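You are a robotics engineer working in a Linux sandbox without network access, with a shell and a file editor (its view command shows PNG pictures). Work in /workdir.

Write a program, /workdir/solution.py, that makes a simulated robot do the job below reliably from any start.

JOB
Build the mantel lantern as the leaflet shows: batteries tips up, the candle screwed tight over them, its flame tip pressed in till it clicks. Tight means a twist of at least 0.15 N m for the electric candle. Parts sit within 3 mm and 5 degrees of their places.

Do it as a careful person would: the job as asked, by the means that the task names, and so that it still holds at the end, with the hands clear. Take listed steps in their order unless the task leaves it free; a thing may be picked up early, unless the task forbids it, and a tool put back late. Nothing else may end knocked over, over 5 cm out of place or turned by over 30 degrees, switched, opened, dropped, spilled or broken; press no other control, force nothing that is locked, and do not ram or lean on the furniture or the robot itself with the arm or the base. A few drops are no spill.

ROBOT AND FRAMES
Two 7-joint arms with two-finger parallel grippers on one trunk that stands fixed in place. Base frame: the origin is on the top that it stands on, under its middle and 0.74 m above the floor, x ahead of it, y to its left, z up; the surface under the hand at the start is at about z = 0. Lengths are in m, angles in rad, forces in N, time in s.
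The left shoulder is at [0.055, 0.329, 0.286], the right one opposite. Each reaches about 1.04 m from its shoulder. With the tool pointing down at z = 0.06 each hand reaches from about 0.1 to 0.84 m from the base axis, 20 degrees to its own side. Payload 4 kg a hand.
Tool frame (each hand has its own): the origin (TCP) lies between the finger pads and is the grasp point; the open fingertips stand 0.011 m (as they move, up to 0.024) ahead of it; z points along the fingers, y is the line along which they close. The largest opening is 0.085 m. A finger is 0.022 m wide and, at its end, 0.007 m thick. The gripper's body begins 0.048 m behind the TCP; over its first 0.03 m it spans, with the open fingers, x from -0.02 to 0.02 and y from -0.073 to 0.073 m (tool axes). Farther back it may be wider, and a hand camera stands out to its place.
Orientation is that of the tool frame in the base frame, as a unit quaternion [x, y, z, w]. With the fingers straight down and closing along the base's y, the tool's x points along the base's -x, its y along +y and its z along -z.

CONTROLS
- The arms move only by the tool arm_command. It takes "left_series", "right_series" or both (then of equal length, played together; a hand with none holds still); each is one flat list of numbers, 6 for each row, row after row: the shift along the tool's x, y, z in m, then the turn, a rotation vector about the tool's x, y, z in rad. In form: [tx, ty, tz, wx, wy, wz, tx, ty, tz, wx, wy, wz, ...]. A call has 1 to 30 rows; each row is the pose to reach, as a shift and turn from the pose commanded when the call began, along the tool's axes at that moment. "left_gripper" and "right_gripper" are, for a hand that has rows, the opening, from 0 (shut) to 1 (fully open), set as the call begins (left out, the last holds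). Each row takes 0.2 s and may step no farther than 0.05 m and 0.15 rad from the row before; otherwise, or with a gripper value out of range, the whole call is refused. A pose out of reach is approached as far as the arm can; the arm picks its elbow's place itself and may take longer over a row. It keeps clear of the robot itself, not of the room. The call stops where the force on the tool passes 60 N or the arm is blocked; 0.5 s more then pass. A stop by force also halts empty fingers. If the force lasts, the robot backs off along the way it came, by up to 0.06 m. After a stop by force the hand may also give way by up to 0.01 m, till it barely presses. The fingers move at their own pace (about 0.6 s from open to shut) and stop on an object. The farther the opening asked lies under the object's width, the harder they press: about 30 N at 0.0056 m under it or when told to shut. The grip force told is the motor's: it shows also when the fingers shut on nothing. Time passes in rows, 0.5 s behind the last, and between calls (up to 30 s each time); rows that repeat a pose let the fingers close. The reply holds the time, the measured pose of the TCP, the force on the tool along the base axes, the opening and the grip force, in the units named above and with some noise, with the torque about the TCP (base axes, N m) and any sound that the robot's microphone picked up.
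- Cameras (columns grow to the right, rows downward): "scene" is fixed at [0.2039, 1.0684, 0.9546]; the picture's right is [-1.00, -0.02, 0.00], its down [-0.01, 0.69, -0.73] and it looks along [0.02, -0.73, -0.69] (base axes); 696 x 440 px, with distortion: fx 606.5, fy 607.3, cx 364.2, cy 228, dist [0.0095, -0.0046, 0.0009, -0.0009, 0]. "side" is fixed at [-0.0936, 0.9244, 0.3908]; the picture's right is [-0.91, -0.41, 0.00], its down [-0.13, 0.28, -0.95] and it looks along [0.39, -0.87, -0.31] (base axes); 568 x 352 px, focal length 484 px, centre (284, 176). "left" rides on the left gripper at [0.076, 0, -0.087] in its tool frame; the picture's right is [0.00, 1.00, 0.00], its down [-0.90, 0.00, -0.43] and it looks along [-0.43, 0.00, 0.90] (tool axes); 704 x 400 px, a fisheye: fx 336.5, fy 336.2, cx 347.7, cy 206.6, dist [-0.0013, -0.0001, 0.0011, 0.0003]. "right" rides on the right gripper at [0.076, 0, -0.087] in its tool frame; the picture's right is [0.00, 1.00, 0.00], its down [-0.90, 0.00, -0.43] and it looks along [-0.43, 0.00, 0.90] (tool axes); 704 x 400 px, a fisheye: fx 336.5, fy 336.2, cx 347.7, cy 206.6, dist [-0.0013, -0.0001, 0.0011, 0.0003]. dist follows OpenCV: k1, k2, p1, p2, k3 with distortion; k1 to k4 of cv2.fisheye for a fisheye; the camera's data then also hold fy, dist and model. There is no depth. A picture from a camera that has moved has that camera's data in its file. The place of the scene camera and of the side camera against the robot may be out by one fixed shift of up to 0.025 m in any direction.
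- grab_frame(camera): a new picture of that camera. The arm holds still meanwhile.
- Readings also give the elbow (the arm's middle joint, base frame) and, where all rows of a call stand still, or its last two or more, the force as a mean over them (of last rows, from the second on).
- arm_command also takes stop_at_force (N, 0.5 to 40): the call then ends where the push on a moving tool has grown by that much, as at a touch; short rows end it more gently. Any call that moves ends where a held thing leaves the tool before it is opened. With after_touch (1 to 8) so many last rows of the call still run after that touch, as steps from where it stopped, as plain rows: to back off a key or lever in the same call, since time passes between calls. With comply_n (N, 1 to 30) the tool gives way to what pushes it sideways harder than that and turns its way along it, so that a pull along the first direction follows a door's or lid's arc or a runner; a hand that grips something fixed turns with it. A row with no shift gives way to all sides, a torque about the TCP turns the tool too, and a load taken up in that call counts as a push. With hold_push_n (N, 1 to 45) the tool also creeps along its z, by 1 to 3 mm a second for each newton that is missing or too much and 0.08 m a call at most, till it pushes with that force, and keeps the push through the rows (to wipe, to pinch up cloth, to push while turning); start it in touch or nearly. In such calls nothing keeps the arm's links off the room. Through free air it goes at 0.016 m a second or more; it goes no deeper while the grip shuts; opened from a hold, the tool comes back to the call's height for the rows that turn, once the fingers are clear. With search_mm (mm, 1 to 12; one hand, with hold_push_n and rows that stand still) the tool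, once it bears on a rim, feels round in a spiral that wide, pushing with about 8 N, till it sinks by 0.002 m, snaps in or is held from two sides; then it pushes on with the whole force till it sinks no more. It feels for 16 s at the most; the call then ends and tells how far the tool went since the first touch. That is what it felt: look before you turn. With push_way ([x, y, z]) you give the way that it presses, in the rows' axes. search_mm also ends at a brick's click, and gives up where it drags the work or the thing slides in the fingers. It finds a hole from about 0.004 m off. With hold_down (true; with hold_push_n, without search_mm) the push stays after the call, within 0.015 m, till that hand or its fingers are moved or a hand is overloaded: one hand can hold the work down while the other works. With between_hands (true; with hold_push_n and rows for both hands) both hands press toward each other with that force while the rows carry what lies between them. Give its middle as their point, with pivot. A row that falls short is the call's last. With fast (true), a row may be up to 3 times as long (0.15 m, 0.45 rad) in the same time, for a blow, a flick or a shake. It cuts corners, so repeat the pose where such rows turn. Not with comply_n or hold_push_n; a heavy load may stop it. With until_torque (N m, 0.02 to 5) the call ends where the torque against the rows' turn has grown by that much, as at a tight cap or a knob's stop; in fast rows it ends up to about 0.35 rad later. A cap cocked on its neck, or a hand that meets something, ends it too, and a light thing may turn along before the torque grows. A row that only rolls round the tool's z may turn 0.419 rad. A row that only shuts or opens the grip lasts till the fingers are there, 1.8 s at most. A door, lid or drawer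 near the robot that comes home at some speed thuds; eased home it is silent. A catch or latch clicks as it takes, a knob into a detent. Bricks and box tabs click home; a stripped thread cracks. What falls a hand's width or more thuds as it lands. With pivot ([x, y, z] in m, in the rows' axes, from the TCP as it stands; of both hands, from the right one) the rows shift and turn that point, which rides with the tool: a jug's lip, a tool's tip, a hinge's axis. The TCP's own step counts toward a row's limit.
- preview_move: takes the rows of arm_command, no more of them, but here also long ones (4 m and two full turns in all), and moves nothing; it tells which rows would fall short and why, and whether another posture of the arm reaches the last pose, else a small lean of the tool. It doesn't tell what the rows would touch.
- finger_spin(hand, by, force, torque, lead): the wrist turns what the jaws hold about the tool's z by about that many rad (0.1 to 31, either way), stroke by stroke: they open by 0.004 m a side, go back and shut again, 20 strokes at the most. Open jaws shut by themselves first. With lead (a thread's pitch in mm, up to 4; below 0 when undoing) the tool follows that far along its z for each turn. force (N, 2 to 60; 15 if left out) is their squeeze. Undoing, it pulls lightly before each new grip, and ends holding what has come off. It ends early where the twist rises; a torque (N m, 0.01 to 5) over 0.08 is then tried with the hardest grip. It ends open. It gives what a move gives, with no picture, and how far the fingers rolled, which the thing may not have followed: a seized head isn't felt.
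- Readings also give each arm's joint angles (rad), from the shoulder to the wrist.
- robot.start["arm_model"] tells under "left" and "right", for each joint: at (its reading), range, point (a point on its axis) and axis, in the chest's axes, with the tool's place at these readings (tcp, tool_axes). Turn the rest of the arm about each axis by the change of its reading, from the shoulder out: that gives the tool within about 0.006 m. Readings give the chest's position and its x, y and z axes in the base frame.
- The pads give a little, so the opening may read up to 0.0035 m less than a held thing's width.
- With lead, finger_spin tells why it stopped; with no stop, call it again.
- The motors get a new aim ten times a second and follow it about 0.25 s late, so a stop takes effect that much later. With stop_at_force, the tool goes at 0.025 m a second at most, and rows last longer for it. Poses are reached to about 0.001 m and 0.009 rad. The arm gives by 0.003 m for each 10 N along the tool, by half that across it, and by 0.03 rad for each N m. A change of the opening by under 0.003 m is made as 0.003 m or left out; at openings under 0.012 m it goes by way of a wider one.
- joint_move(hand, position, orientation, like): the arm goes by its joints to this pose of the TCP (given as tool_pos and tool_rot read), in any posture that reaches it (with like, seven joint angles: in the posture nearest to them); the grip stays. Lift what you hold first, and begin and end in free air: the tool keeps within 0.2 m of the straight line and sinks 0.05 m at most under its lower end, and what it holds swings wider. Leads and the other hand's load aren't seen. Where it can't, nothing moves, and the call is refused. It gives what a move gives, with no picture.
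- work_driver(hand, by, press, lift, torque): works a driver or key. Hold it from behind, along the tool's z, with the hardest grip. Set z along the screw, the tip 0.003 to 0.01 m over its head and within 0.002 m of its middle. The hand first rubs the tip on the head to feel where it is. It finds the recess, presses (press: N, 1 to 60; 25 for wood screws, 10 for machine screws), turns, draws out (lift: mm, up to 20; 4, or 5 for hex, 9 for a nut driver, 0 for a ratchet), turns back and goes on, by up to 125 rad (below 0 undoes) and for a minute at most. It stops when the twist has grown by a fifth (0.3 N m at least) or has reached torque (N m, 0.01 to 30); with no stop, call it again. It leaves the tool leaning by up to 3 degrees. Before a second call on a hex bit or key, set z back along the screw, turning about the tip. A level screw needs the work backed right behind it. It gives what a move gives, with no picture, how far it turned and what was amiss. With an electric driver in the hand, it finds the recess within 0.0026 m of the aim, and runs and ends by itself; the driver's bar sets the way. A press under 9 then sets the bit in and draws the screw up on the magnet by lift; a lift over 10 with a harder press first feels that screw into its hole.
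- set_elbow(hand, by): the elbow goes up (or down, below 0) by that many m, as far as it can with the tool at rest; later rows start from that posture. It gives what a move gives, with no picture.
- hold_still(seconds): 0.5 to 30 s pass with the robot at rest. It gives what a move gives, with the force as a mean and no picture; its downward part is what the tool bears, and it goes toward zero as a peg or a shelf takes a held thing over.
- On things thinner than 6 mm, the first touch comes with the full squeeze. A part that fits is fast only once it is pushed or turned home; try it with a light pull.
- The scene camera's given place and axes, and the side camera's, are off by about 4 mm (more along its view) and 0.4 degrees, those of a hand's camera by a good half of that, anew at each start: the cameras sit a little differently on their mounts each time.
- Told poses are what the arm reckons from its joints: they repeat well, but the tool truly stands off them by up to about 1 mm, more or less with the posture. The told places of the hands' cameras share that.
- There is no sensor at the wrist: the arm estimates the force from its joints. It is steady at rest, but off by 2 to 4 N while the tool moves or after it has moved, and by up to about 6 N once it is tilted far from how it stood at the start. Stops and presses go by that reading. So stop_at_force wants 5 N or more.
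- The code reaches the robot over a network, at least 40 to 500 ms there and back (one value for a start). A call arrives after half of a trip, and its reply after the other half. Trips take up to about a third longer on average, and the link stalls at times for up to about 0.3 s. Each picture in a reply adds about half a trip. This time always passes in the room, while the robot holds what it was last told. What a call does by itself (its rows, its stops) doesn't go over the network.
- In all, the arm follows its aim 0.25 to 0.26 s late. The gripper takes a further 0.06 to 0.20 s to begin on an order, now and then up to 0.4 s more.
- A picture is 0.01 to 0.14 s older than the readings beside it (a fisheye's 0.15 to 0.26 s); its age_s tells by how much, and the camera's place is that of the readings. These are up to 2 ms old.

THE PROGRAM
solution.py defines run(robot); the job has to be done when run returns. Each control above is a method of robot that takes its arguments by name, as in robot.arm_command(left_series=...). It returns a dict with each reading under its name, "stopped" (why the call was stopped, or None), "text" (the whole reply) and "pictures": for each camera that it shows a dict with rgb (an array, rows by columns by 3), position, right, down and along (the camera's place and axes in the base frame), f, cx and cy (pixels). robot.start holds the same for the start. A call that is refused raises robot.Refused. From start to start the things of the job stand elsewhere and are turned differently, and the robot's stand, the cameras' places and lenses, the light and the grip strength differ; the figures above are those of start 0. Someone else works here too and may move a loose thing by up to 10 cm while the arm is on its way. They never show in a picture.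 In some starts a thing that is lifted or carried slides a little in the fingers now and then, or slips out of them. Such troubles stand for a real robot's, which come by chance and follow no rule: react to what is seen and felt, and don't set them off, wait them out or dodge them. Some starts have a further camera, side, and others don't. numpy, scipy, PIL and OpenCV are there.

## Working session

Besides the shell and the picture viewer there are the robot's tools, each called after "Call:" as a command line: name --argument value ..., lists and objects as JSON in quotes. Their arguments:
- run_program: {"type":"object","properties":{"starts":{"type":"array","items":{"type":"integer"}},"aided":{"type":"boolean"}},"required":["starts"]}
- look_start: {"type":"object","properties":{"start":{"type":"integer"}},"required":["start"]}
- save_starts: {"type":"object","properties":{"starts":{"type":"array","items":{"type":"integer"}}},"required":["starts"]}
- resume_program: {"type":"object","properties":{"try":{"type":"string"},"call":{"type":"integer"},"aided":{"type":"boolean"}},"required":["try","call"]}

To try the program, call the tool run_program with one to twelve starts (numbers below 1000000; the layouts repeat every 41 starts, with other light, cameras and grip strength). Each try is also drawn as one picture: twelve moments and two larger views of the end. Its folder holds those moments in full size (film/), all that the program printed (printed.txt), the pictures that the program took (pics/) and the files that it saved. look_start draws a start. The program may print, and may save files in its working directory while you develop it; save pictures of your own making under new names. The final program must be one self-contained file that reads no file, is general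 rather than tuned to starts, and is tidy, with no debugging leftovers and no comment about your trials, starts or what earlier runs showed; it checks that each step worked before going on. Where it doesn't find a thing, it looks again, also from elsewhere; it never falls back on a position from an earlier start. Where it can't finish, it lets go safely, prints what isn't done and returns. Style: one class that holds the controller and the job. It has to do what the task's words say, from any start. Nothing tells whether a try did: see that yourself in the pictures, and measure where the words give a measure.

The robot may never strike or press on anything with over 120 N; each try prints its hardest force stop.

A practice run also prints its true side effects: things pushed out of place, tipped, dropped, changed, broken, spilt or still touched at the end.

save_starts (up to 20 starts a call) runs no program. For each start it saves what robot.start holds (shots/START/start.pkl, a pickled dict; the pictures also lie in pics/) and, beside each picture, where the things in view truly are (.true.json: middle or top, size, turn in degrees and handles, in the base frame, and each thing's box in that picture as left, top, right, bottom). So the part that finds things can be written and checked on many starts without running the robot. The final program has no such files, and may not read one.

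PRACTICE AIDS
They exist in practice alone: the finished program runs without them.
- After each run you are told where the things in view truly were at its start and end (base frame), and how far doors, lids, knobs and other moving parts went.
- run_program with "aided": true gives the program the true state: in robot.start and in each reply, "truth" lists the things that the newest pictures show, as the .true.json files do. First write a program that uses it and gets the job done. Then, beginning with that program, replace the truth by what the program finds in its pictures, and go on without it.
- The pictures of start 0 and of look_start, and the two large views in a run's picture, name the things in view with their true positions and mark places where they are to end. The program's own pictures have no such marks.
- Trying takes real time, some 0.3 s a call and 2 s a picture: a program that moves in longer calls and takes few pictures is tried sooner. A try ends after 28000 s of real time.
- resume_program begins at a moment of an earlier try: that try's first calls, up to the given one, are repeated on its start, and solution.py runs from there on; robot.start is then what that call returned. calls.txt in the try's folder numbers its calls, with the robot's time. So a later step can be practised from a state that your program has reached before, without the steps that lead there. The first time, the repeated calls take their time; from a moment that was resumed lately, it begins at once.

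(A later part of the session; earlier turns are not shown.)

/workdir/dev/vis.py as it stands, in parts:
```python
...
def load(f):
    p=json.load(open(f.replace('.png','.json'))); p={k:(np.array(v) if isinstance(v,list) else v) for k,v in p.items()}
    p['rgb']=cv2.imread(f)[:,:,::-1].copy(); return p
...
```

```bash
cd /workdir && cat src/60_handling.py src/70_job.py; cat dev/lg.sh
```

```text
    # ------------------------------------------------------------------ handling

    def pick(self, hand, load, side, postures):
        """Takes a resting part, looking at it twice on the way."""
        name, width = load[0], width_of(load)
        self.move(hand, opening=width + PLAY)
        self.go_along(hand, postures)
        for _ in range(2):
            base, axis = self.confirm(name, [self.look(hand)])
            place, axes = self.tool_poses(load, base, axis, side)
            self.reach(hand, place - 0.028 * axes[:, 2], axes, within=0.0008)
        thin = GRIP[kind_of(name)][0] < 0.02 and abs(axis[2]) < 0.7      # the fingers then feel for the table
        self.move(hand, place - 0.004 * thin * UP, axes, step=0.002 if thin else 0.004, stop_at_force=6)
        self.note("grasp", self.pose(hand)[0] - place)
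        if np.linalg.norm(self.pose(hand)[0] - place) > 0.005:
            raise Setback(f"the fingers met something on their way to the {name}")
        if thin:
            self.move(hand, self.pose(hand)[0] + 0.0012 * UP)
        self.move(hand, opening=width - PLAY)
        if not width - 0.005 < self.opening(hand) < width + 0.004:
            self.move(hand, opening=width + PLAY)
            raise Setback(f"the fingers did not close on the {name}")
        place, axes = self.pose(hand)
        own_base = (base - place) @ axes * [1, 0, 1] + load[1] * [0, 1, 0]
        self.held[hand] = name, own_base, unit(axis @ axes * [1, 0, 1]) if width == GRIP[kind_of(name)][0] else load[2]
        del self.parts[name]
        self.move(hand, place + self.lift_from(name, base, axes), step=0.015)

    def lower(self, hand, height, step, force):
        """Lowers the load's base to a height, or till it bears on something; gives the height it got to."""
        name = self.held[hand][0]
        drop = self.things()[name][0][2] - height
        reply = self.move(hand, self.pose(hand)[0] - drop * UP, step=step, stop_at_force=force)
        self.note("lower", name, height, self.things()[name][0], reply["stopped"], np.array(self.state[hand + "_force"]))
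        return self.things()[name][0][2]

    def let_go(self, hand):
        load = self.held[hand]
        self.parts[load[0]], self.held[hand] = self.things()[load[0]], None
        self.move(hand, opening=width_of(load) + 0.007)
        place, axes = self.pose(hand)
        self.move(hand, place + 0.05 * unit(UP - 2 * axes[:, 2]), step=0.015)

    def put_down(self, hand, spots=None):
        """Lays or stands the held part on a free spot of the table."""
        name, _, own_axis = load = self.held[hand]
        spots = spots or self.free_spots(name, name not in ("chimney", "roof") and own_axis[2] > -0.85)
        cost, postures, base, axis, side = self.best_spot(hand, load, spots)
        self.note("put down", name, cost, base, axis)
        if not np.isfinite(cost):
            raise Setback(f"there is no place to put the {name} down")
        self.go_along(hand, postures)
        self.reach(hand, *self.tool_poses(load, base + 0.015 * UP, axis, side))
        self.lower(hand, base[2] - 0.004, 0.002, 5)
        self.move(hand, self.pose(hand)[0] + 0.0005 * UP)
        self.let_go(hand)
        self.parts[name] = base, axis

    def shift_block(self, name):
        """Slides the parts block 3 cm away from a part that lies against it."""
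        (place, angle), middle = self.block, middle_of(name, self.parts[name])
        shifts = 0.03 * level(angle + np.arange(4) * math.pi / 2)
        outline = np.array([(x, y, 0.01) for x in np.linspace(-0.075, 0.075, 7) for y in (-0.025, 0.025)]) @ turned(angle * UP).T
        normals, offsets = self.room["block"]
        costs = [10 * ramp(self.gaps(place + shift + outline, 0, [name, "block"]).min(), 0.005, -0.005)
                 - 100 * min((normals @ (middle - shift) - offsets).max(), 0.035) for shift in shifts]
        shift = shifts[np.argmin(costs)]
        along, way = (a.ravel() for a in np.meshgrid((-0.03, 0, 0.03), (angle, angle + math.pi)))
        grips = place + along[:, None] * level(angle) + (self.finger_reach(0.05) + 0.005) * UP
        places = np.stack([grips + 0.05 * UP, grips, grips + shift, grips + shift + 0.05 * UP], 1)
        axes = np.repeat(hand_axes(UP, level(way), np.zeros(len(way)))[:, None], 4, 1)
        hand, (above, grip, moved, clear), axes = self.go_with_either(places, axes, 0.075, 10 * np.abs(along), ["block"])
        self.move(hand, grip, axes[0], step=0.004, stop_at_force=6)
        if np.linalg.norm(self.pose(hand)[0] - grip) > 0.005:
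            raise Setback("the fingers met something on their way to the block")
        self.move(hand, opening=0.044)
        self.block_shifted = True
        self.move(hand, moved, step=0.004, stop_at_force=12)
        self.enter_block((place + self.pose(hand)[0] - grip)[:2], angle)
        self.move(hand, opening=0.065)
        self.move(hand, clear)

    def insert(self, hand, side, short):
        """Lines the held part up with its seat by sight and lowers it into it, or to that much short of it."""
        name = self.held[hand][0]
        over, entry, depth = SEAT[kind_of(name)]
        for tried in range(7):
            seat = self.measure(hand)
            base = self.things()[name][0]
            self.reach(hand, *self.tool_poses(self.held[hand], np.r_[seat[:2], max(base[2], entry + 0.002)], UP, side), within=0.0003)
            if base[2] > entry + 0.009:
                blocked = self.lower(hand, entry + 0.004, 0.004, 7) > entry + 0.007
                if blocked:
                    self.move(hand, self.pose(hand)[0] + 0.004 * UP)
            elif np.linalg.norm((seat - base)[:2]) < 0.0015:
                goal = depth + short - 0.002 * (not short)
                height = self.lower(hand, max(entry - 0.007, goal), 0.0012, 7)
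                if goal + 0.001 < height < entry - 0.004:
                    height = self.lower(hand, goal - 0.001 * tried * (not short), 0.003, 8 + 3 * tried)
                if height < depth + short + 0.0025:
                    return
                self.move(hand, self.pose(hand)[0] + max(entry + 0.004 - height, 0.003) * UP, step=0.005)
        if kind_of(name) == "battery":
            self.bore_angle = None
        raise Setback(f"the {name} did not go into its seat")

    def seat(self, hand):
        """Puts the held part into its seat, lets it go and checks that it is there."""
        name = self.held[hand][0]
        over, _, depth = SEAT[kind_of(name)]
        cost, postures, side, short = self.best_seating(hand, self.held[hand])
        if not np.isfinite(cost):
            self.put_down(hand)
            raise Setback(f"the {name} cannot be seated from this grip")
        self.go_along(hand, postures, over + 0.03)
        self.insert(hand, side, short)
        self.let_go(hand)
        loose = 0.002 * (name == "flame")
        self.parts[name] = self.seat_of(name) + loose * UP, UP
        if self.inspect(hand, name) > depth + 2 * loose + 0.003:
            raise Setback(f"the {name} is not down in its seat")
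        self.seated.append(name)

    def above(self, name, heights, opening, rolls=()):
        """Takes an empty hand, pointing down, above a built-in part; gives the hand and its axes."""
        stops = [(height, 0) for height in heights] + [(heights[-1], roll) for roll in rolls]
        first = hand_axes(UP, level(np.radians(np.arange(0, 360, 15))), np.zeros(24))
        places = np.tile([self.parts[name][0] * [1, 1, 0] + height * UP for height, _ in stops], (24, 1, 1))
        axes = np.stack([first @ turned(roll * UP) for _, roll in stops], 1)
        hand, _, axes = self.go_with_either(places, axes, opening, ignore=self.seated, watched=heights[-1])
        return hand, axes[0]

    def tighten(self):
        """Screws the candle down till the twist is well over what counts as tight."""
        hand, axes = self.above("candle", (0.16, 0.095), 0.066, (1.5, 3.0, 4.5))
        self.inspect(hand, "candle")
        place = self.parts["candle"][0] * [1, 1, 0]
        self.reach(hand, place + 0.13 * UP, axes, within=0.0006)
        if self.move(hand, place + 0.095 * UP, axes, step=0.005, stop_at_force=7)["stopped"]:
            raise Setback("the fingers met something on their way round the candle")
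        reply = self.send("finger_spin", hand=hand, by=16, force=15, torque=TIGHT, lead=2)
        self.note("spin", reply["fingers rolled"], reply["strokes"], self.pose(hand)[0], self.joints(hand)[6])
        self.move(hand, opening=0.06)
        self.move(hand, self.pose(hand)[0] + 0.06 * UP)
        self.parts["candle"] = place + 0.021 * UP, UP
        height = self.inspect(hand, "candle")
        if "rose to the torque" not in (reply["stopped"] or "") or height > SCREWED_DOWN + 0.002:
            raise Setback("the candle is not yet tight")
        self.parts["candle"] = self.parts["candle"][0] * [1, 1, 0] + SCREWED_DOWN * UP, UP

    def press_flame(self):
        """Presses the flame tip with one fingertip, harder and harder till it clicks."""
        hand, axes = self.above("flame", (0.2, 0.15), 0.0)
        self.inspect(hand, "flame")
        home = self.seat_of("flame") + (LENGTH["flame"] + self.finger_reach(0)) * UP + 0.0035 * axes[:, 1]
        self.reach(hand, home + 0.015 * UP, axes, within=0.0005)
        for past in (0.004, 0.007, 0.01, 0.013, 0.016):       # the arm gives by 3 mm for each 10 N
            reply = self.move(hand, home - past * UP, axes, step=0.0012, stop_at_force=40)
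            self.note("press", past, self.pose(hand)[0] - home, self.state[hand + "_force"], reply.get("heard"))
            if reply.get("heard") or reply["stopped"] or self.state[hand + "_force"][2] > 45:
                break
        left = self.pose(hand)[0][2] - home[2]
        self.move(hand, self.pose(hand)[0] + 0.05 * UP)
        self.parts["flame"] = self.seat_of("flame"), UP
        if self.inspect(hand, "flame") > SEAT["flame"][2] + 0.004 or abs(left) > 0.003:
            raise Setback("the flame tip is not pressed home")

    # ------------------------------------------------------------------ the job

    def take(self, name):
        """Gets a part into a hand in a grip that can seat it, if need be by way of a better spot; gives the hand."""
        plan = self.plan_pick(name, self.best_seating)
        if not plan and self.block and not self.block_shifted:
            block = self.room.pop("block")
            hindered = self.plan_pick(name, self.best_seating)
            self.room["block"] = block
            if hindered:
                self.shift_block(name)
                plan = self.plan_pick(name, self.best_seating)
        if not plan:
            spots = self.free_spots(name, name not in ("chimney", "roof"))
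            detour = self.plan_pick(name, lambda hand, load: self.best_spot(hand, load, spots), endwise=True)
            if detour:
                self.pick(*detour)
                self.put_down(detour[0], spots)
                plan = self.plan_pick(name, self.best_seating)
        if not plan:
            raise Setback(f"the {name} cannot be taken")
        self.pick(*plan)
        return plan[0]

    def install(self, name):
        """One step of the leaflet."""
        holder = next((hand for hand in HANDS if self.held[hand]), None)
        for lost in ("foot", name):
            if lost in self.missing:
                self.search(lost)
        if kind_of(name) == "battery" and self.bore_angle is None:
            self.calibrate(other_than(holder))
        if name not in self.seated:
            self.seat(holder or self.take(name))
        if name == "candle":
            self.tighten()
        if name == "flame":
            self.press_flame()

    def prepare(self, hand):
        if "foot" in self.missing:
            self.search("foot")
        self.calibrate(hand)

    def withdraw(self):
        """Backs each hand away from whatever it is close to."""
        for hand in HANDS:
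            if self.clearance(hand, self.joints(hand)[None], self.opening(hand), self.held[hand])[0] < 0.008:
                place, axes = self.pose(hand)
                self.move(hand, place + 0.04 * (UP if self.held[hand] else unit(UP - 2 * axes[:, 2])), step=0.015)

    def persist(self, step, *arguments, tries=8):
        """Tries a step till it works, a little differently after each setback."""
        for tried in range(tries):
            self.restless = 0.2 * tried
            try:
                if tried:
                    self.withdraw()
                return step(*arguments)
            except Setback as setback:
                print("Setback:", setback)
                self.note("Setback:", setback)
                reason = setback
        raise reason

    def clear_hands(self):
        """Puts down whatever is still held, and lifts the hand that is next to the lantern."""
        for hand in HANDS:
            if self.held[hand]:
                self.put_down(hand)
            place = self.pose(hand)[0]
            if "foot" in self.parts and np.linalg.norm((place - self.parts["foot"][0])[:2]) < 0.08:
                self.move(hand, place + 0.06 * UP)

    def build(self):
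        left = list(STEPS)
        try:
            self.persist(self.survey)
            for hand in HANDS:
                self.persist(self.prepare, hand)
            if "battery 2" in self.parts and abs(self.parts["battery 2"][1][2]) < 0.7 and "battery 1" in self.parts:
                self.parts["battery 1"], self.parts["battery 2"] = self.parts["battery 2"], self.parts["battery 1"]
            while left:
                self.persist(self.install, left[0])
                left.pop(0)
            print("The lantern is built.")
        except Setback as setback:
            print(f"Not done: {', '.join(left)} ({setback}).")
        try:
            self.persist(self.clear_hands, tries=3)
        except Setback as setback:
            print(f"The hands are not clear ({setback}).")


def run(robot):
    LanternBuilder(robot).build()
# dev/lg.sh RUN [from-pattern] : the log without the chatter
sed -n "/${2:-plan }/,\$p" runs/$1*/log.txt | sed 's/stopped in row \([0-9]*\).*tool got/STOP\1/; s/  */ /g; s/\[ /[/g; s/ \]/]/g; s/ -\?0\. -\?0\. 1\.\]/]/; s/\([ [-]\)0\./\1./g' | awk '/\] view /{printf "v%s ",$3; next} /refit foot/{if(!ENVIRON["F"])next} {print}' | cut -c1-260
```

Call:
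run_program --starts '[4]'

```text
start 4: the program ran to its end; ended at 677 s after 410 calls; force stops 0; side effects: none; picture: runs/020_start4/film.png
truly, at the start (base frame, m): lantern foot middle [0.448, -0.013, 0.025], turned -99.0 degrees; battery middle [0.76, -0.063, 0.025], turned 175.0 degrees; battery middle [0.553, -0.031, 0.025], turned -61.0 degrees; frosted glass chimney middle [0.061, 0.168, 0.068], turned 24.0 degrees; lantern roof middle [0.284, 0.025, 0.025], turned -122.0 degrees; electric candle middle [0.574, 0.276, 0.023], turned -103.0 degrees; flame tip middle [0.629, -0.043, 0.007], turned -4.0 degrees; leaflet middle [0.52, -0.277, 0.133], turned 164.0 degrees; parts block middle [0.635, 0.06, 0.009], turned -180.0 degrees
truly, at the end (base frame, m): lantern foot middle [0.448, -0.013, 0.025], turned -103.0 degrees; battery middle [0.446, -0.021, 0.045], turned -86.0 degrees; battery middle [0.45, -0.004, 0.045], turned -69.0 degrees; frosted glass chimney middle [0.448, -0.013, 0.088], turned -30.0 degrees; lantern roof middle [0.449, -0.013, 0.171], turned -116.0 degrees; electric candle middle [0.448, -0.013, 0.058], turned 25.0 degrees; flame tip middle [0.448, -0.013, 0.107], turned 63.0 degrees; leaflet middle [0.52, -0.277, 0.133], turned 164.0 degrees; parts block middle [0.635, 0.06, 0.009], turned -180.0 degrees
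Setback: the candle slipped out of the fingers
Setback: the chimney slipped out of the fingers
Setback: the chimney slid in the fingers
Setback: the roof slipped out of the fingers
The lantern is built.
```

```bash
cd /workdir && sh dev/lg.sh 020 calibrated
```

```text
[68] calibrated left [.0003 -.0003 .0002 -.0035 .0047 .0021] [.4482 -.0119 .] [.6828 .6467 .6983 .7074 .7201]
[68] bores 81.5
v12 v13 v14 v15 v16 [96] calibrated right [.0017 -.0008 -.0031 -.0064 -.0022 -.0015] [.4477 -.0129 -.] [.6703 .6603 .7096 .7025 .6986]
[96] bores 81.0
[96] plan battery 1 2.0275 left [. . -1.] [.5 -.866 .]
v17 [108] refit battery 1 [.5534 -.0302 -.] .7234 .7511
v18 [110] refit battery 1 [.5535 -.0305 -.] .7216 .7511
[113] grasp [-.0002 .0005 -.0002]
[127] watcher right [-.2358 -.0632 .2268] 2.6266 .1101 .9816 .0048
v19 v20 [131] measure battery 1 [.0001 -.0001 .0004] [-.008 .0126 -.0001] .7187 .7198 [.4487 -.0124 -.0001] .7063
[137] lower battery 1 .0535 [.4496 -.0042 .0535] None [.8 .8 .3]
v21 v22 [139] measure battery 1 [-.0003 -.0002 .0007] [-.0016 .0024 -.] .7134 .6643 [.4484 -.0126 -.] .6718
[143] lower battery 1 .0425 [.45 -.0038 .0426] None [.9 .7 .5]
[145] lower battery 1 .017 [.4505 -.0042 .0187] None [-.7 1. 3.5]
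v23 v24 [150] inspect battery 1 [.0007 -.0008 -.0003] [-.0106 .014 .9998] .7651 .7646
[150] plan battery 2 3.064 left [.2588 . -.9659] [.9135 -.4067 .]
v25 [159] refit battery 2 [.7604 -.0626 -.] .6276 .2169
v26 [163] refit battery 2 [.7603 -.0623 -.] .5489 .2077
[166] grasp [-. .0005 -.0003]
[180] watcher right [-.2669 .0715 .1693] 2.371 .0969 -.9962 .0
v27 v28 [190] measure battery 2 [.0004 .0007 .0007] [-.0125 -.0066 -.0001] .7561 .7564 [.4488 -.0124 .0001] .6812
[196] lower battery 2 .0535 [.4475 -.0199 .0529] None [.9 1. -.5]
v29 v30 [198] measure battery 2 [-.0003 .0003 .0009] [-.0035 .0026 .] .6887 .6914 [.4489 -.0123 .0002] .6742
[202] lower battery 2 .0425 [.4478 -.0212 .0422] None [-.2 .8 .4]
[205] lower battery 2 .017 [.4477 -.0205 .0182] None [.1 .2 2.3]
v31 v32 [210] inspect battery 2 [-.0004 .0003 -.0005] [.005 .0041 1.] .6533 .6541
[210] plan candle .8493 left [.8192 . -.5736] [. -. -1.]
v33 [220] refit candle [.5645 .2412 .0228 .2337 .9723 .] .7466 .5607
v34 [222] refit candle [.5659 .2411 .0228 .2151 .9766 .] .6065 .3056
[226] grasp [-.0006 -.0003 -.0002]
[229] !! arm_command None stopped in row 3 (left hand): the held thing left the tool; the commanded pose is now the measured one
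[229] Setback: the candle slipped out of the fingers
v35 v36 v37 [248] block .9779 [.64 .06] 3.0631
[248] refit candle [.5452 .2309 .0229 .4233 .906 .] .7982 1.01
[248] plan candle .9095 left [.8192 . -.5736] [-.1417 .0662 -.9877]
v38 [261] refit candle [.5448 .2313 .0228 .4279 .9038 .] .7324 .6055
v39 [264] refit candle [.5464 .2317 .0228 .4098 .9122 .] .6113 .5138
[269] grasp [.0006 -.0004 .0001]
[276] watcher right [.1835 -.1059 .1436] 2.0755 .1042 -1.0 .0
v40 v41 [289] measure candle [-.0031 .0001 .0034] [.0042 .021 -.0002] .7124 .7518 [.4477 -.0132 .] .6584
[296] lower candle .0535 [.4478 -.0137 .0536] None [1.2 . .3]
v42 v43 [298] measure candle [.0003 .0003 .0003] [.0013 .0009 .] .7474 .6906 [.4472 -.0126 .0001] .6543
[302] lower candle .0425 [.4473 -.0127 .042] None [.5 -.7 .6]
[304] lower candle .021 [.4476 -.0132 .0229] None [1.5 -2.1 2.4]
v44 v45 [310] inspect candle [.0001 .0001 -.001] [-.0017 -.0026 1.] .7495 .7496
[316] watcher left [.0715 .2669 .1643] 3.8165 .1156 .866 .1341
v46 v47 [324] inspect candle [-.0003 -.0001 -.0011] [.0044 .0034 1.] .7501 .7506
[387] !! finger_spin None the twist at the wrist rose to the torque asked for
[387] spin 12.374 6 [.4481 -.0117 .0927] .464
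v48 v49 [391] inspect candle [.0001 .0003 -.0048] [.0008 .004 1.] .7585 .7586
[391] plan flame 2.7841 left [.9976 . -.0698] [-. . -1.]
v50 [408] refit flame [.6288 -.0212 .0072 .0003 -1. .] .7142 .9734
v51 [411] refit flame [.6289 -.0216 .0072 -.0018 -1. .] .714 .9471
[416] grasp [.0004 -.0004 -.0013]
[428] watcher right [-.2046 .0548 .1566] 2.1815 .1231 .9925 .0
v52 v53 [438] measure flame [-.002 -.0001 .] [-.0076 -.0087 -.] .6546 .6603 [.4477 -.0125 .02] .6877
[443] lower flame .1 [.4475 -.0121 .0999] None [-.6 .2 -.5]
v54 v55 [445] measure flame [-. -. .0004] [.0015 .0037 -.] .6614 .6605 [.4476 -.0126 .02] .6265
[449] lower flame .089 [.4482 -.0128 .0886] None [-.4 .4 -.6]
v56 v57 [454] inspect flame [-.0006 .0001 .0012] [-.0034 .0028 1.] .7407 .7408
[471] watcher left [-.0715 .2669 .1918] 3.1137 .1276 -.9659 .0875
v58 v59 [477] inspect flame [.0012 -.001 -.0003] [.0007 .0136 .9999] .7253 .7237
[483] press .004 [.0012 .0004 .0009] [2.0, 1.6, 6.1] None
[484] !! arm_command snap None
[484] press .007 [.0008 .0002 -.0003] [.7, .8, 17.6] snap
v60 v61 [488] inspect flame [.0012 -.0007 -.0015] [-.0002 .0072 1.] .7348 .7328
[488] plan chimney .3339 right [. . -1.] [.9135 .4067 .]
v62 [500] refit chimney [.0614 .169 -.0001] .5779 .825
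v63 [502] refit chimney [.0614 .169 -.0001] .5543 .8402
[505] grasp [.0002 -.0002 -.0007]
[508] !! arm_command None stopped in row 3 (right hand): the held thing left the tool; the commanded pose is now the measured one
[508] Setback: the chimney slipped out of the fingers
v64 v65 v66 [529] block .9155 [.636 .062] 3.1154
[529] refit chimney [.0603 .1726 -.] .5862 .8485
[529] refit chimney [.0948 .1825 .0293 -.9712 -.2383 .] .2724 .9742
[529] plan chimney .4063 right [. . -1.] [.9781 -.2079 .]
v67 [540] refit chimney [.0602 .1723 -.0001] .6101 .8247
v68 [542] refit chimney [.0605 .1722 -.0001] .5916 .8132
[545] grasp [-.0002 -. -.0008]
[553] watcher left [.1954 .1954 .2028] 3.2237 .0711 -.9455 .0
v69 v70 [559] measure chimney [.0005 .0004 .0103] [-.0029 .0033 -.] .384 .5655 [.4472 -.0128 .] .6306
[559] Setback: the chimney slid in the fingers
[562] watcher left [.2393 .1382 .2028] 2.3831 .1365 -.9976 .0
v71 v72 [565] measure chimney [-.0002 .0004 .0002] [.0005 -. .] .5507 .5512 [.4471 -.0126 .] .6264
[575] lower chimney .032 [.4468 -.0124 .031] None [2. 2.2 -2.1]
v73 v74 [577] measure chimney [-.0005 -.0002 .0005] [-.0011 -.002 .] .6763 .6759 [.4469 -.0128 .0002] .639
[583] lower chimney .021 [.447 -.0131 .0203] None [2.8 1.9 -2.7]
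[584] lower chimney .017 [.4474 -.013 .0184] None [2.4 1.1 1.1]
v75 v76 [588] inspect chimney [.0004 -.0006 -.0011] [-.0003 .0034 1.] .6805 .6801
[588] plan roof 1.0277 right [. . -1.] [.6691 -.7431 .]
v77 [600] refit roof [.2841 .0251 -.] .6615 .9364
v78 [604] refit roof [.2839 .0249 -.] .649 .838
[607] grasp [-.0003 -.0002 -.0005]
[610] !! arm_command None stopped in row 3 (right hand): the held thing left the tool; the commanded pose is now the measured one
[610] Setback: the roof slipped out of the fingers
v79 v80 v81 [629] block .8775 [.638 .062] 3.1416
[629] refit roof [.2829 .022 -.] .7412 .9665
[629] plan roof 1.1115 left [. . -1.] [.9135 .4067 .]
v82 [636] refit roof [.2834 .0221 -.] .6836 .9159
v83 [640] refit roof [.2832 .022 -.] .6661 .8245
[643] grasp [-.0005 -.0001 .0003]
[649] watcher right [.1382 -.2393 .2143] 2.4085 .1344 .9994 .0
v84 v85 [655] measure roof [-.0002 -.0002 .0005] [-.0039 .0002 -.] .7099 .7142 [.4482 -.0125 .0189] .6497
[661] lower roof .159 [.4478 -.012 .1584] None [-.2 .6 -.7]
v86 v87 [663] measure roof [-.0003 -.0001 -.0008] [.0017 .0014 .] .6646 .6686 [.4483 -.0122 .0189] .5991
[669] lower roof .148 [.4488 -.0124 .1497] None [-1.1 1.4 3.1]
[670] lower roof .144 [.4496 -.0132 .1462] None [-1.6 1.5 6.3]
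v88 v89 [675] inspect roof [-.0003 .0005 -.0012] [.0019 .0001 1.] .692 .6918
```

View /workdir/runs/020_start4/film.png

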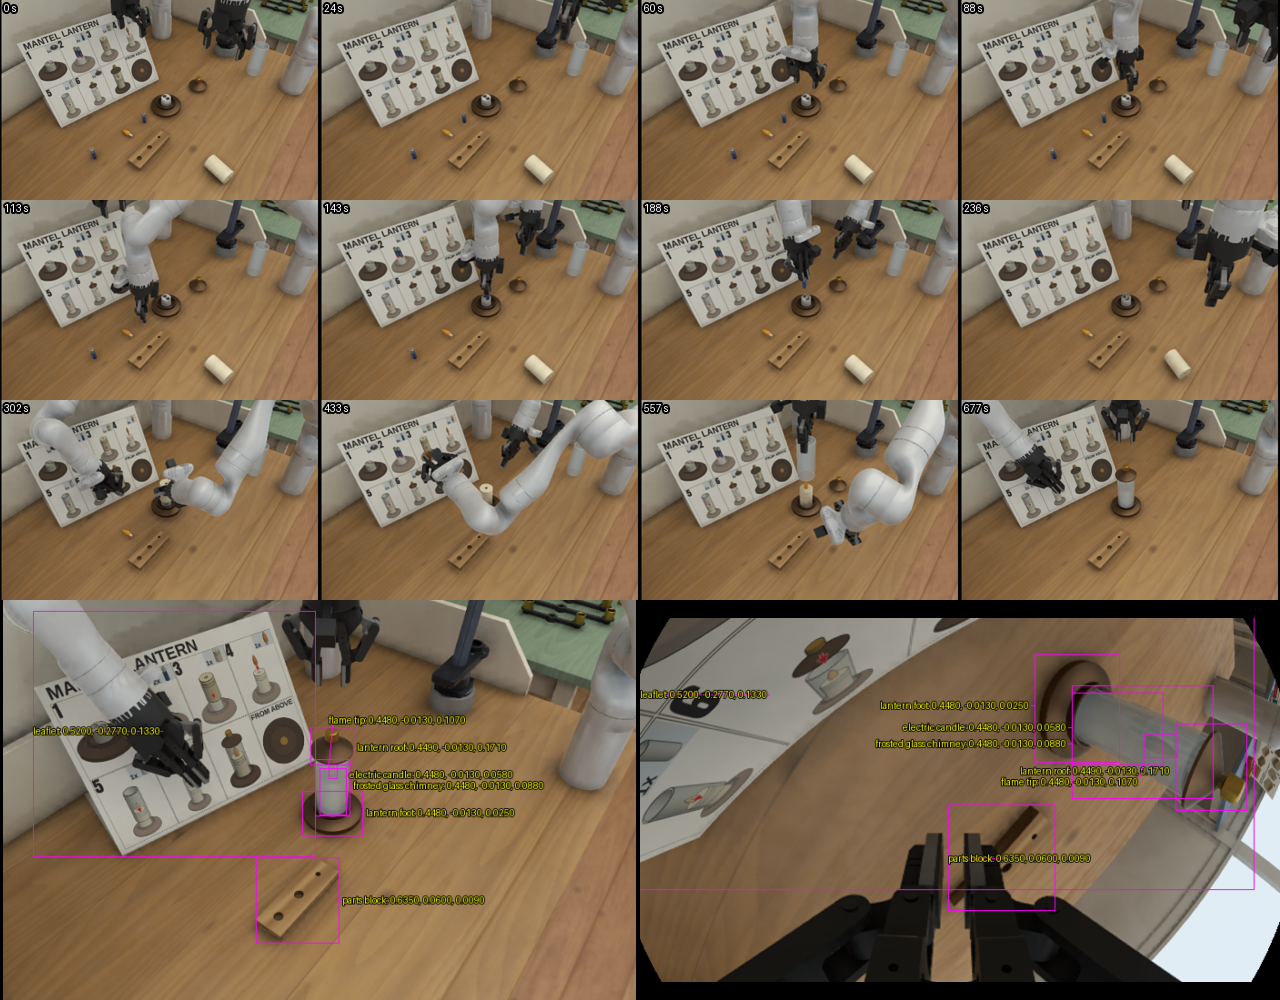

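```bash
cd /workdir && ls runs/020_start4 | head -20; grep -n "" runs/020_start4/calls.txt | awk -F: '$1>=150 && $1<=175' | cut -c1-260; echo; grep -c "" runs/019_start4/calls.txt; grep -n gripper runs/019_start4/calls.txt | cut -c1-200 | head -50
```

```text
calls.txt
film
film.png
log.txt
pics
printed.txt
solution.py
view_001.pkl
view_002.pkl
view_003.pkl
view_004.pkl
view_005.pkl
view_006.pkl
view_007.pkl
view_008.pkl
view_009.pkl
view_010.pkl
view_011.pkl
view_012.pkl
view_013.pkl
150:150 236.3 s joint_move
151:151 237.1 s arm_command
152:152 238.0 s arm_command
153:153 238.1 s grab_frame
154:154 241.8 s arm_command
155:155 242.8 s arm_command
156:156 242.9 s grab_frame
157:157 246.7 s arm_command
158:158 247.7 s arm_command
159:159 247.7 s grab_frame
160:160 251.3 s arm_command
161:161 260.0 s joint_move
162:162 260.9 s arm_command
163:163 261.0 s grab_frame
164:164 262.4 s arm_command
165:165 263.1 s arm_command
166:166 264.1 s arm_command
167:167 264.1 s grab_frame
168:168 265.1 s arm_command
169:169 265.9 s arm_command
170:170 266.6 s arm_command
171:171 268.7 s arm_command
172:172 269.7 s arm_command
173:173 270.8 s arm_command
174:174 276.1 s joint_move
175:175 285.2 s joint_move

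538
```

```bash
cd /workdir && diff <(sed -n '/def pick/,/def lower/p' runs/019_start4/solution.py) <(sed -n '/def pick(/,/def lower/p' solution.py) | head -80; sed -n '/def pick(/,/def lower/p' runs/019_start4/solution.py; python3 - <<'E'
import pickle,glob
for k in (19,27,40,52,69,71,73,84,86):
    d=pickle.load(open(f'runs/020_start4/view_{k:03d}.pkl','rb'))
    s=d['state']; print(k,[(h,s[h+'_grip_width'],s[h+'_grasp_force'],d['held'][h] and d['held'][h][0]) for h in ('left','right')])
E
```

```text
1,292d0
<     def pick_options(self, hand, load, pose):
<         """Ways to take a resting part with this grip: costs, postures and sides."""
<         sides = self.sides_of(load[0], pose[1])
<         place, axes = self.tool_poses(load, *pose, sides)
<         places = np.stack([place - 0.06 * axes[:, :, 2], place - 0.03 * axes[:, :, 2], place,
<                            place + 0.02 * (UP - axes[:, :, 2])], 1)
<         costs, postures = self.routes(hand, places, np.repeat(axes[:, None], 4, 1), self.wide(load[0]), ignore=[load[0]])
<         return costs + (abs(pose[1][2]) < 0.7) * 4 * (1 + sides[:, 2]), postures, sides
< 
<     def seat_of(self, name):
<         """Where a part's lower end belongs."""
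<         place = self.parts[BELOW[kind_of(name)]][0] * [1, 1, 0] + SEAT[kind_of(name)][2] * UP
<         if kind_of(name) == "battery":
<             place += BORE_OFFSET * level(self.bore_angle + math.pi * (name == "battery 2"))
<         return place
< 
<     def seat_options(self, hand, load, short=0.0):
<         """Ways to bring a held part to its seat, or that much short of it: costs, postures and sides."""
<         name = load[0]
<         over, _, seat = SEAT[kind_of(name)]
<         sides = level(np.radians(np.arange(0, 360, 8)))
<         place, axes = self.tool_poses(load, self.seat_of(name) + short * UP, UP, sides)
<         hover = place + (over - seat - short) * UP
<         places = np.stack([hover + 0.02 * UP, hover, place, place + 0.05 * unit(UP - 2 * axes[:, :, 2])], 1)
<         opening = GRIP[kind_of(name)][0] + 0.005
<         costs, postures = self.routes(hand, places, np.repeat(axes[:, None], 4, 1), opening, load, [name])
<         return costs, postures, sides
< 
<     def best_seating(self, hand, load):
<         """The best way to seat a held part: cost, postures, side, and how far short of the seat it is let go."""
<         for short in {"battery": (0.0, 0.006, 0.02), "flame": (0.004, 0.006)}.get(kind_of(load[0]), (0.0,)):
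<             costs, postures, sides = self.seat_options(hand, load, short)
<             if np.isfinite(costs).any():
<                 break
<         best = costs.argmin()
<         return costs[best] + 100 * short, postures[best], sides[best], short
< 
<     def plan_transfer(self, name, pose, rate_goal):
<         """The best way to take a part and bring it to a goal: cost, hand, grip, side and the postures of taking it."""
<         plans = []
<         for hand, lean in itertools.product(HANDS, self.leans_of(name, pose)):
<             load = self.grip_of(name, lean, abs(pose[1][2]) < 0.7)
<             costs, postures, sides = self.pick_options(hand, load, pose)
<             costs += self.random.random(len(costs)) * self.restless
<             best = costs.argmin()
<             if np.isfinite(costs[best]):
<                 cost = costs[best] + rate_goal(hand, load)[0] + 1.5 * abs(lean - GRIP[kind_of(name)][3])
<                 plans.append((cost, hand, load, sides[best], postures[best]))
<         plan = min(plans, key=lambda item: item[0], default=None)
<         return plan if plan and np.isfinite(plan[0]) else None
< 
<     def gap_between(self, hand, postures, others):
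<         """How far each of the other arm's postures keeps from this arm on its way through its own."""
<         centres, radii = self.body_balls(hand, self.sampled([self.joints(hand), *postures], 0.3), FULL_OPEN)
<         own, sizes = self.body_balls(other_than(hand), others, self.opening(other_than(hand)))
<         return np.min([self.ball_gaps(own, sizes, row, radii).min(1) for row in centres], axis=0)
< 
<     def make_room(self, hand, postures):
<         """Parks the other arm clear of these postures of this one, unless it already is."""
<         other = other_than(hand)
<         now = self.joints(other)
<         parks = np.array([now] + [[turn, lift, 0, bend, 0, math.pi - lift - bend, np.clip(now[6], -2, 2)]
<                                   for turn in np.arange(-1.5, 1.6, 0.25) for lift in (-0.4, -0.1, 0.2) for bend in (1.3, 1.6, 1.9)])
<         height = self.forward(self.arms[other], parks)[0][:, 2]
<         cost = (4 * ramp(self.gap_between(hand, postures, parks), 0.13, -0.1) + ramp(height, 0.3, 0.1)
<                 + 0.08 * np.abs(parks - now).sum(1))
<         cost[1:] += 0.15 + np.where(self.clearance(other, parks[1:], self.opening(other)) > 0.025, 0, np.inf)
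<         for k in np.argsort(cost)[:8]:
<             if k == 0 or self.travel(other, parks[k]):
<                 break
< 
<     def watch_poses(self, focus):
<         """Tool places and axes from which a hand's camera has a point in the upper middle or at a side of its picture."""
<         angle, rise, far = (a.ravel() for a in np.meshgrid(np.radians(np.arange(0, 360, 15)), (0.4, 0.62, 0.85), (0.23, 0.3, 0.4)))
<         toward = -np.cos(rise)[:, None] * level(angle) - np.sin(rise)[:, None] * UP
<         down = unit(toward * toward[:, 2:] - UP)
<         axes = []
<         for ray in unit([(-0.25, 0, 1), (-0.2, 0.75, 1), (-0.2, -0.75, 1)]):
<             own = unit(UP - ray * ray[2]) * (1 if ray[1] else -1)
    def pick(self, hand, load, side, postures):
        """Takes a resting part, looking at it twice on the way."""
        name = load[0]
        width = GRIP[kind_of(name)][0]
        self.move(hand, opening=self.wide(name))
        self.go_along(hand, postures)
        views = []
        for _ in range(2):
            views.append(self.look(hand))
            base, axis = self.confirm(name, views[-1:])
            place, axes = self.tool_poses(load, base, axis, unit(side - (side @ axis) * axis))
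            self.reach(hand, place - 0.028 * axes[:, 2], axes, within=0.0008)
        small = width < 0.02 and abs(axis[2]) < 0.7
        if small:
            place = place - 0.004 * UP
        stopped = self.move(hand, place, axes, step=0.002 if small else 0.004, stop_at_force=6)["stopped"]
        if stopped and np.linalg.norm(self.pose(hand)[0] - place) > 0.004 + 0.004 * small:
            raise Setback(f"the fingers met something on their way to the {name}")
        if small:
            base = base + (self.pose(hand)[0][2] - place[2] - 0.0028) * UP * bool(stopped)
            self.move(hand, self.pose(hand)[0] + 0.0012 * UP)
        self.note("grasp", stopped, self.pose(hand)[0] - place)
        self.move(hand, opening=max(0, width - 0.012))
        if not width - 0.005 < self.opening(hand) < width + 0.004:
            self.move(hand, opening=self.wide(name))
            raise Setback(f"the fingers did not close on the {name}")
        place, axes = self.pose(hand)
        own_base, own_axis = (base - place) @ axes * [1, 0, 1], unit(axis @ axes * [1, 0, 1])
        self.held[hand] = name, own_base, own_axis
        del self.parts[name]
        self.move(hand, place + 0.02 * (UP - axes[:, 2]), step=0.015)

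    def bring(self, hand, base, side, within=0.002):
        """Holds the load upright with its lower end at a place."""
        self.reach(hand, *self.tool_poses(self.held[hand], base, UP, side), within=within)

    def lower(self, hand, height, step, force):
19 [('left', 0.014, 23.0, 'battery 1'), ('right', 0.0, 19.3, None)]
27 [('left', 0.014, 23.6, 'battery 2'), ('right', 0.0, 19.1, None)]
40 [('left', 0.0451, 24.0, 'candle'), ('right', 0.0, 19.5, None)]
52 [('left', 0.014, 23.8, 'flame'), ('right', 0.0, 19.5, None)]
69 [('left', 0.0, 19.5, None), ('right', 0.0581, 23.5, 'chimney')]
71 [('left', 0.0, 19.1, None), ('right', 0.0581, 23.7, 'chimney')]
73 [('left', 0.0, 19.1, None), ('right', 0.0581, 23.1, 'chimney')]
84 [('left', 0.022, 23.8, 'roof'), ('right', 0.0091, 0.1, None)]
86 [('left', 0.022, 23.8, 'roof'), ('right', 0.0091, 0.0, None)]
```

Call:
run_program --starts '[0,1,2,3,5,6]'

```text
start 0: the program ran to its end; ended at 959 s after 487 calls; force stops 0; side effects: none; picture: runs/021_start0/film.png
truly, at the start (base frame, m): lantern foot middle [0.232, 0.047, 0.025], turned -64.0 degrees; battery middle [0.185, 0.339, 0.025], turned 109.0 degrees; battery middle [0.339, 0.154, 0.025], turned -171.0 degrees; frosted glass chimney middle [0.187, -0.176, 0.068], turned -12.0 degrees; lantern roof middle [0.287, -0.173, 0.025], turned 106.0 degrees; electric candle middle [0.297, 0.491, 0.023], turned 13.0 degrees; flame tip middle [0.334, 0.399, 0.007], turned 98.0 degrees; leaflet middle [0.486, 0.001, 0.133], turned -88.0 degrees; parts block middle [0.24, 0.235, 0.009], turned -90.0 degrees
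truly, at the end (base frame, m): lantern foot middle [0.232, 0.048, 0.025], turned -66.0 degrees; battery middle [0.235, 0.04, 0.045], turned 90.0 degrees; battery middle [0.229, 0.056, 0.045], turned -158.0 degrees; frosted glass chimney middle [0.233, 0.047, 0.088], turned 0.0 degrees; lantern roof middle [0.233, 0.048, 0.172], turned 114.0 degrees; electric candle middle [0.232, 0.048, 0.058], turned 48.0 degrees; flame tip middle [0.232, 0.048, 0.107], turned 72.0 degrees; leaflet middle [0.486, 0.001, 0.133], turned -88.0 degrees; parts block middle [0.24, 0.235, 0.009], turned -90.0 degrees
Setback: the candle is not where it was
Setback: the candle is not where it was
Setback: the candle is not where it was
Setback: the candle is not where it was
Setback: the candle is not where it was
Setback: the candle is not where it was
Setback: the foot is not where it was
Setback: the flame tip is not pressed home
The lantern is built.

start 1: the program ran to its end; ended at 1196 s after 803 calls; force stops 0; side effects: none; picture: runs/021_start1/film.png
truly, at the start (base frame, m): lantern foot middle [0.429, 0.123, 0.025], turned 5.0 degrees; battery middle [0.67, 0.109, 0.007], turned -4.0 degrees; battery middle [0.826, -0.089, 0.025], turned -136.0 degrees; frosted glass chimney middle [0.347, -0.06, 0.068], turned 142.0 degrees; lantern roof middle [0.191, 0.138, 0.025], turned 22.0 degrees; electric candle middle [0.639, 0.218, 0.023], turned -163.0 degrees; flame tip middle [0.291, 0.14, 0.007], turned 132.0 degrees; leaflet middle [0.473, -0.287, 0.133], turned -180.0 degrees; parts block middle [0.638, 0.052, 0.009], turned 152.0 degrees
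truly, at the end (base frame, m): lantern foot middle [0.429, 0.123, 0.025], turned 5.0 degrees; battery middle [0.437, 0.124, 0.045], turned -147.0 degrees; battery middle [0.42, 0.123, 0.045], turned -153.0 degrees; frosted glass chimney middle [0.347, -0.06, 0.068], turned 142.0 degrees; lantern roof middle [0.191, 0.138, 0.025], turned 22.0 degrees; electric candle middle [0.639, 0.218, 0.023], turned -163.0 degrees; flame tip middle [0.291, 0.14, 0.007], turned 132.0 degrees; leaflet middle [0.473, -0.287, 0.133], turned -180.0 degrees
Setback: the battery 1 did not go into its seat
Setback: the battery 2 did not go into its seat
Setback: the battery 2 did not go into its seat
Setback: the battery 2 did not go into its seat
Setback: the battery 2 does not stand in its seat
Setback: the battery 2 is not where it was
Setback: the battery 2 is nowhere to be seen
Setback: the battery 2 is nowhere to be seen
Setback: the battery 2 is nowhere to be seen
Not done: battery 2, candle, flame, chimney, roof (the battery 2 is nowhere to be seen).

start 2: the program ran to its end; ended at 794 s after 412 calls; force stops 0; side effects: none; picture: runs/021_start2/film.png
truly, at the start (base frame, m): lantern foot middle [0.331, -0.157, 0.025], turned 144.0 degrees; battery middle [0.087, -0.018, 0.025], turned 87.0 degrees; battery middle [0.151, -0.292, 0.025], turned -92.0 degrees; frosted glass chimney middle [0.381, -0.431, 0.068], turned 151.0 degrees; lantern roof middle [0.269, -0.332, 0.025], turned 173.0 degrees; electric candle middle [0.293, 0.216, 0.023], turned 122.0 degrees; flame tip middle [0.138, -0.182, 0.007], turned -95.0 degrees; leaflet middle [0.563, -0.208, 0.133], turned -88.0 degrees; parts block middle [0.24, 0.035, 0.009], turned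 -90.0 degrees
truly, at the end (base frame, m): lantern foot middle [0.331, -0.157, 0.025], turned 142.0 degrees; battery middle [0.338, -0.162, 0.045], turned 43.0 degrees; battery middle [0.325, -0.152, 0.045], turned -79.0 degrees; frosted glass chimney middle [0.381, -0.431, 0.068], turned 151.0 degrees; lantern roof middle [0.269, -0.332, 0.025], turned 173.0 degrees; electric candle middle [0.331, -0.157, 0.058], turned -63.0 degrees; flame tip middle [0.138, -0.182, 0.007], turned -95.0 degrees; parts block middle [0.24, 0.035, 0.009], turned -90.0 degrees; leaflet middle [0.563, -0.208, 0.133], turned -88.0 degrees
Setback: the flame is not where it was
Setback: the flame is not where it was
Setback: the flame is not where it was
Setback: the flame is not where it was
Setback: the flame is not where it was
Setback: the flame is not where it was
Setback: the flame is not where it was
Setback: the flame is not where it was
Not done: flame, chimney, roof (the flame is not where it was).

start 3: the program ran to its end; ended at 905 s after 489 calls; force stops 0; side effects: none; picture: runs/021_start3/film.png
truly, at the start (base frame, m): lantern foot middle [0.441, 0.017, 0.025], turned -166.0 degrees; battery middle [0.659, -0.103, 0.025], turned 7.0 degrees; battery middle [0.556, -0.091, 0.025], turned 149.0 degrees; frosted glass chimney middle [0.308, 0.24, 0.068], turned 27.0 degrees; lantern roof middle [0.297, -0.021, 0.025], turned 21.0 degrees; electric candle middle [0.848, 0.075, 0.023], turned 160.0 degrees; flame tip middle [0.676, 0.159, 0.007], turned 47.0 degrees; leaflet middle [0.509, -0.264, 0.133], turned 171.0 degrees; parts block middle [0.635, 0.06, 0.009], turned -180.0 degrees
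truly, at the end (base frame, m): lantern foot middle [0.441, 0.018, 0.025], turned -170.0 degrees; battery middle [0.432, 0.016, 0.045], turned 56.0 degrees; battery middle [0.449, 0.02, 0.045], turned 146.0 degrees; frosted glass chimney middle [0.441, 0.018, 0.088], turned -8.0 degrees; lantern roof middle [0.442, 0.018, 0.171], turned 9.0 degrees; electric candle middle [0.441, 0.018, 0.058], turned -112.0 degrees; flame tip middle [0.441, 0.018, 0.107], turned -130.0 degrees; parts block middle [0.635, 0.06, 0.009], turned -180.0 degrees; leaflet middle [0.509, -0.264, 0.133], turned 171.0 degrees
Setback: the candle is not where it was
Setback: the candle is not where it was
Setback: the candle is not where it was
Setback: the candle slipped out of the fingers
Setback: the flame is not where it was
Setback: the flame is not where it was
Setback: the flame is not where it was
Setback: the flame is not where it was
The lantern is built.

start 5: the program ran to its end; ended at 616 s after 323 calls; force stops 0; side effects: ml flame is still touched; picture: runs/021_start5/film.png
truly, at the start (base frame, m): lantern foot middle [0.467, -0.119, 0.025], turned -2.0 degrees; battery middle [0.291, 0.015, 0.025], turned -47.0 degrees; battery middle [0.286, -0.157, 0.025], turned -154.0 degrees; frosted glass chimney middle [0.684, 0.023, 0.068], turned -20.0 degrees; lantern roof middle [0.59, -0.242, 0.025], turned 167.0 degrees; electric candle middle [0.082, -0.076, 0.023], turned -104.0 degrees; flame tip middle [0.559, 0.008, 0.007], turned 106.0 degrees; leaflet middle [0.552, 0.247, 0.133], turned -9.0 degrees; parts block middle [0.265, -0.06, 0.009], turned 0.0 degrees
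truly, at the end (base frame, m): lantern foot middle [0.467, -0.119, 0.025], turned -8.0 degrees; battery middle [0.459, -0.118, 0.045], turned 31.0 degrees; battery middle [0.475, -0.12, 0.045], turned -139.0 degrees; frosted glass chimney middle [0.684, 0.023, 0.068], turned -20.0 degrees; lantern roof middle [0.59, -0.242, 0.025], turned 167.0 degrees; electric candle middle [0.467, -0.119, 0.058], turned -173.0 degrees; flame tip middle [0.558, 0.007, 0.047], turned 107.0 degrees; leaflet middle [0.552, 0.247, 0.133], turned -9.0 degrees; parts block middle [0.265, -0.06, 0.009], turned 0.0 degrees
Setback: the flame is not where it was
Setback: the flame is not where it was
Setback: the flame is not where it was
Setback: the flame is not where it was
Setback: the flame is not where it was
Setback: there is no clear path for the right arm
Setback: there is no clear path for the right arm
Setback: there is no clear path for the right arm
Not done: flame, chimney, roof (there is no clear path for the right arm).
Setback: there is no clear path for the right arm
Setback: there is no clear path for the right arm
Setback: there is no clear path for the right arm
The hands are not clear (there is no clear path for the right arm).

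start 6: the program ran to its end; ended at 925 s after 478 calls; force stops 0; side effects: none; picture: runs/021_start6/film.png
truly, at the start (base frame, m): lantern foot middle [0.26, -0.038, 0.025], turned 158.0 degrees; battery middle [0.376, 0.269, 0.025], turned -142.0 degrees; battery middle [0.408, 0.124, 0.025], turned -176.0 degrees; frosted glass chimney middle [0.24, -0.235, 0.068], turned -51.0 degrees; lantern roof middle [0.377, -0.242, 0.025], turned 63.0 degrees; electric candle middle [0.316, 0.393, 0.023], turned -153.0 degrees; flame tip middle [0.295, 0.178, 0.007], turned -58.0 degrees; leaflet middle [0.563, 0.008, 0.133], turned -85.0 degrees; parts block middle [0.24, 0.185, 0.009], turned -90.0 degrees
truly, at the end (base frame, m): lantern foot middle [0.259, -0.038, 0.025], turned 156.0 degrees; battery middle [0.252, -0.034, 0.045], turned -148.0 degrees; battery middle [0.267, -0.042, 0.045], turned -118.0 degrees; frosted glass chimney middle [0.26, -0.038, 0.088], turned -35.0 degrees; lantern roof middle [0.259, -0.038, 0.173], turned 63.0 degrees; electric candle middle [0.259, -0.038, 0.058], turned -3.0 degrees; flame tip middle [0.259, -0.038, 0.107], turned -47.0 degrees; parts block middle [0.208, 0.183, 0.009], turned -89.0 degrees; leaflet middle [0.563, 0.008, 0.133], turned -85.0 degrees
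Setback: the candle is not where it was
Setback: the candle is not where it was
Setback: the candle is not where it was
Setback: the flame is not where it was
Setback: the flame is not where it was
Setback: the flame is not where it was
Setback: the flame is not where it was
Setback: the flame is not where it was
Setback: the flame is not where it was
The lantern is built.
```

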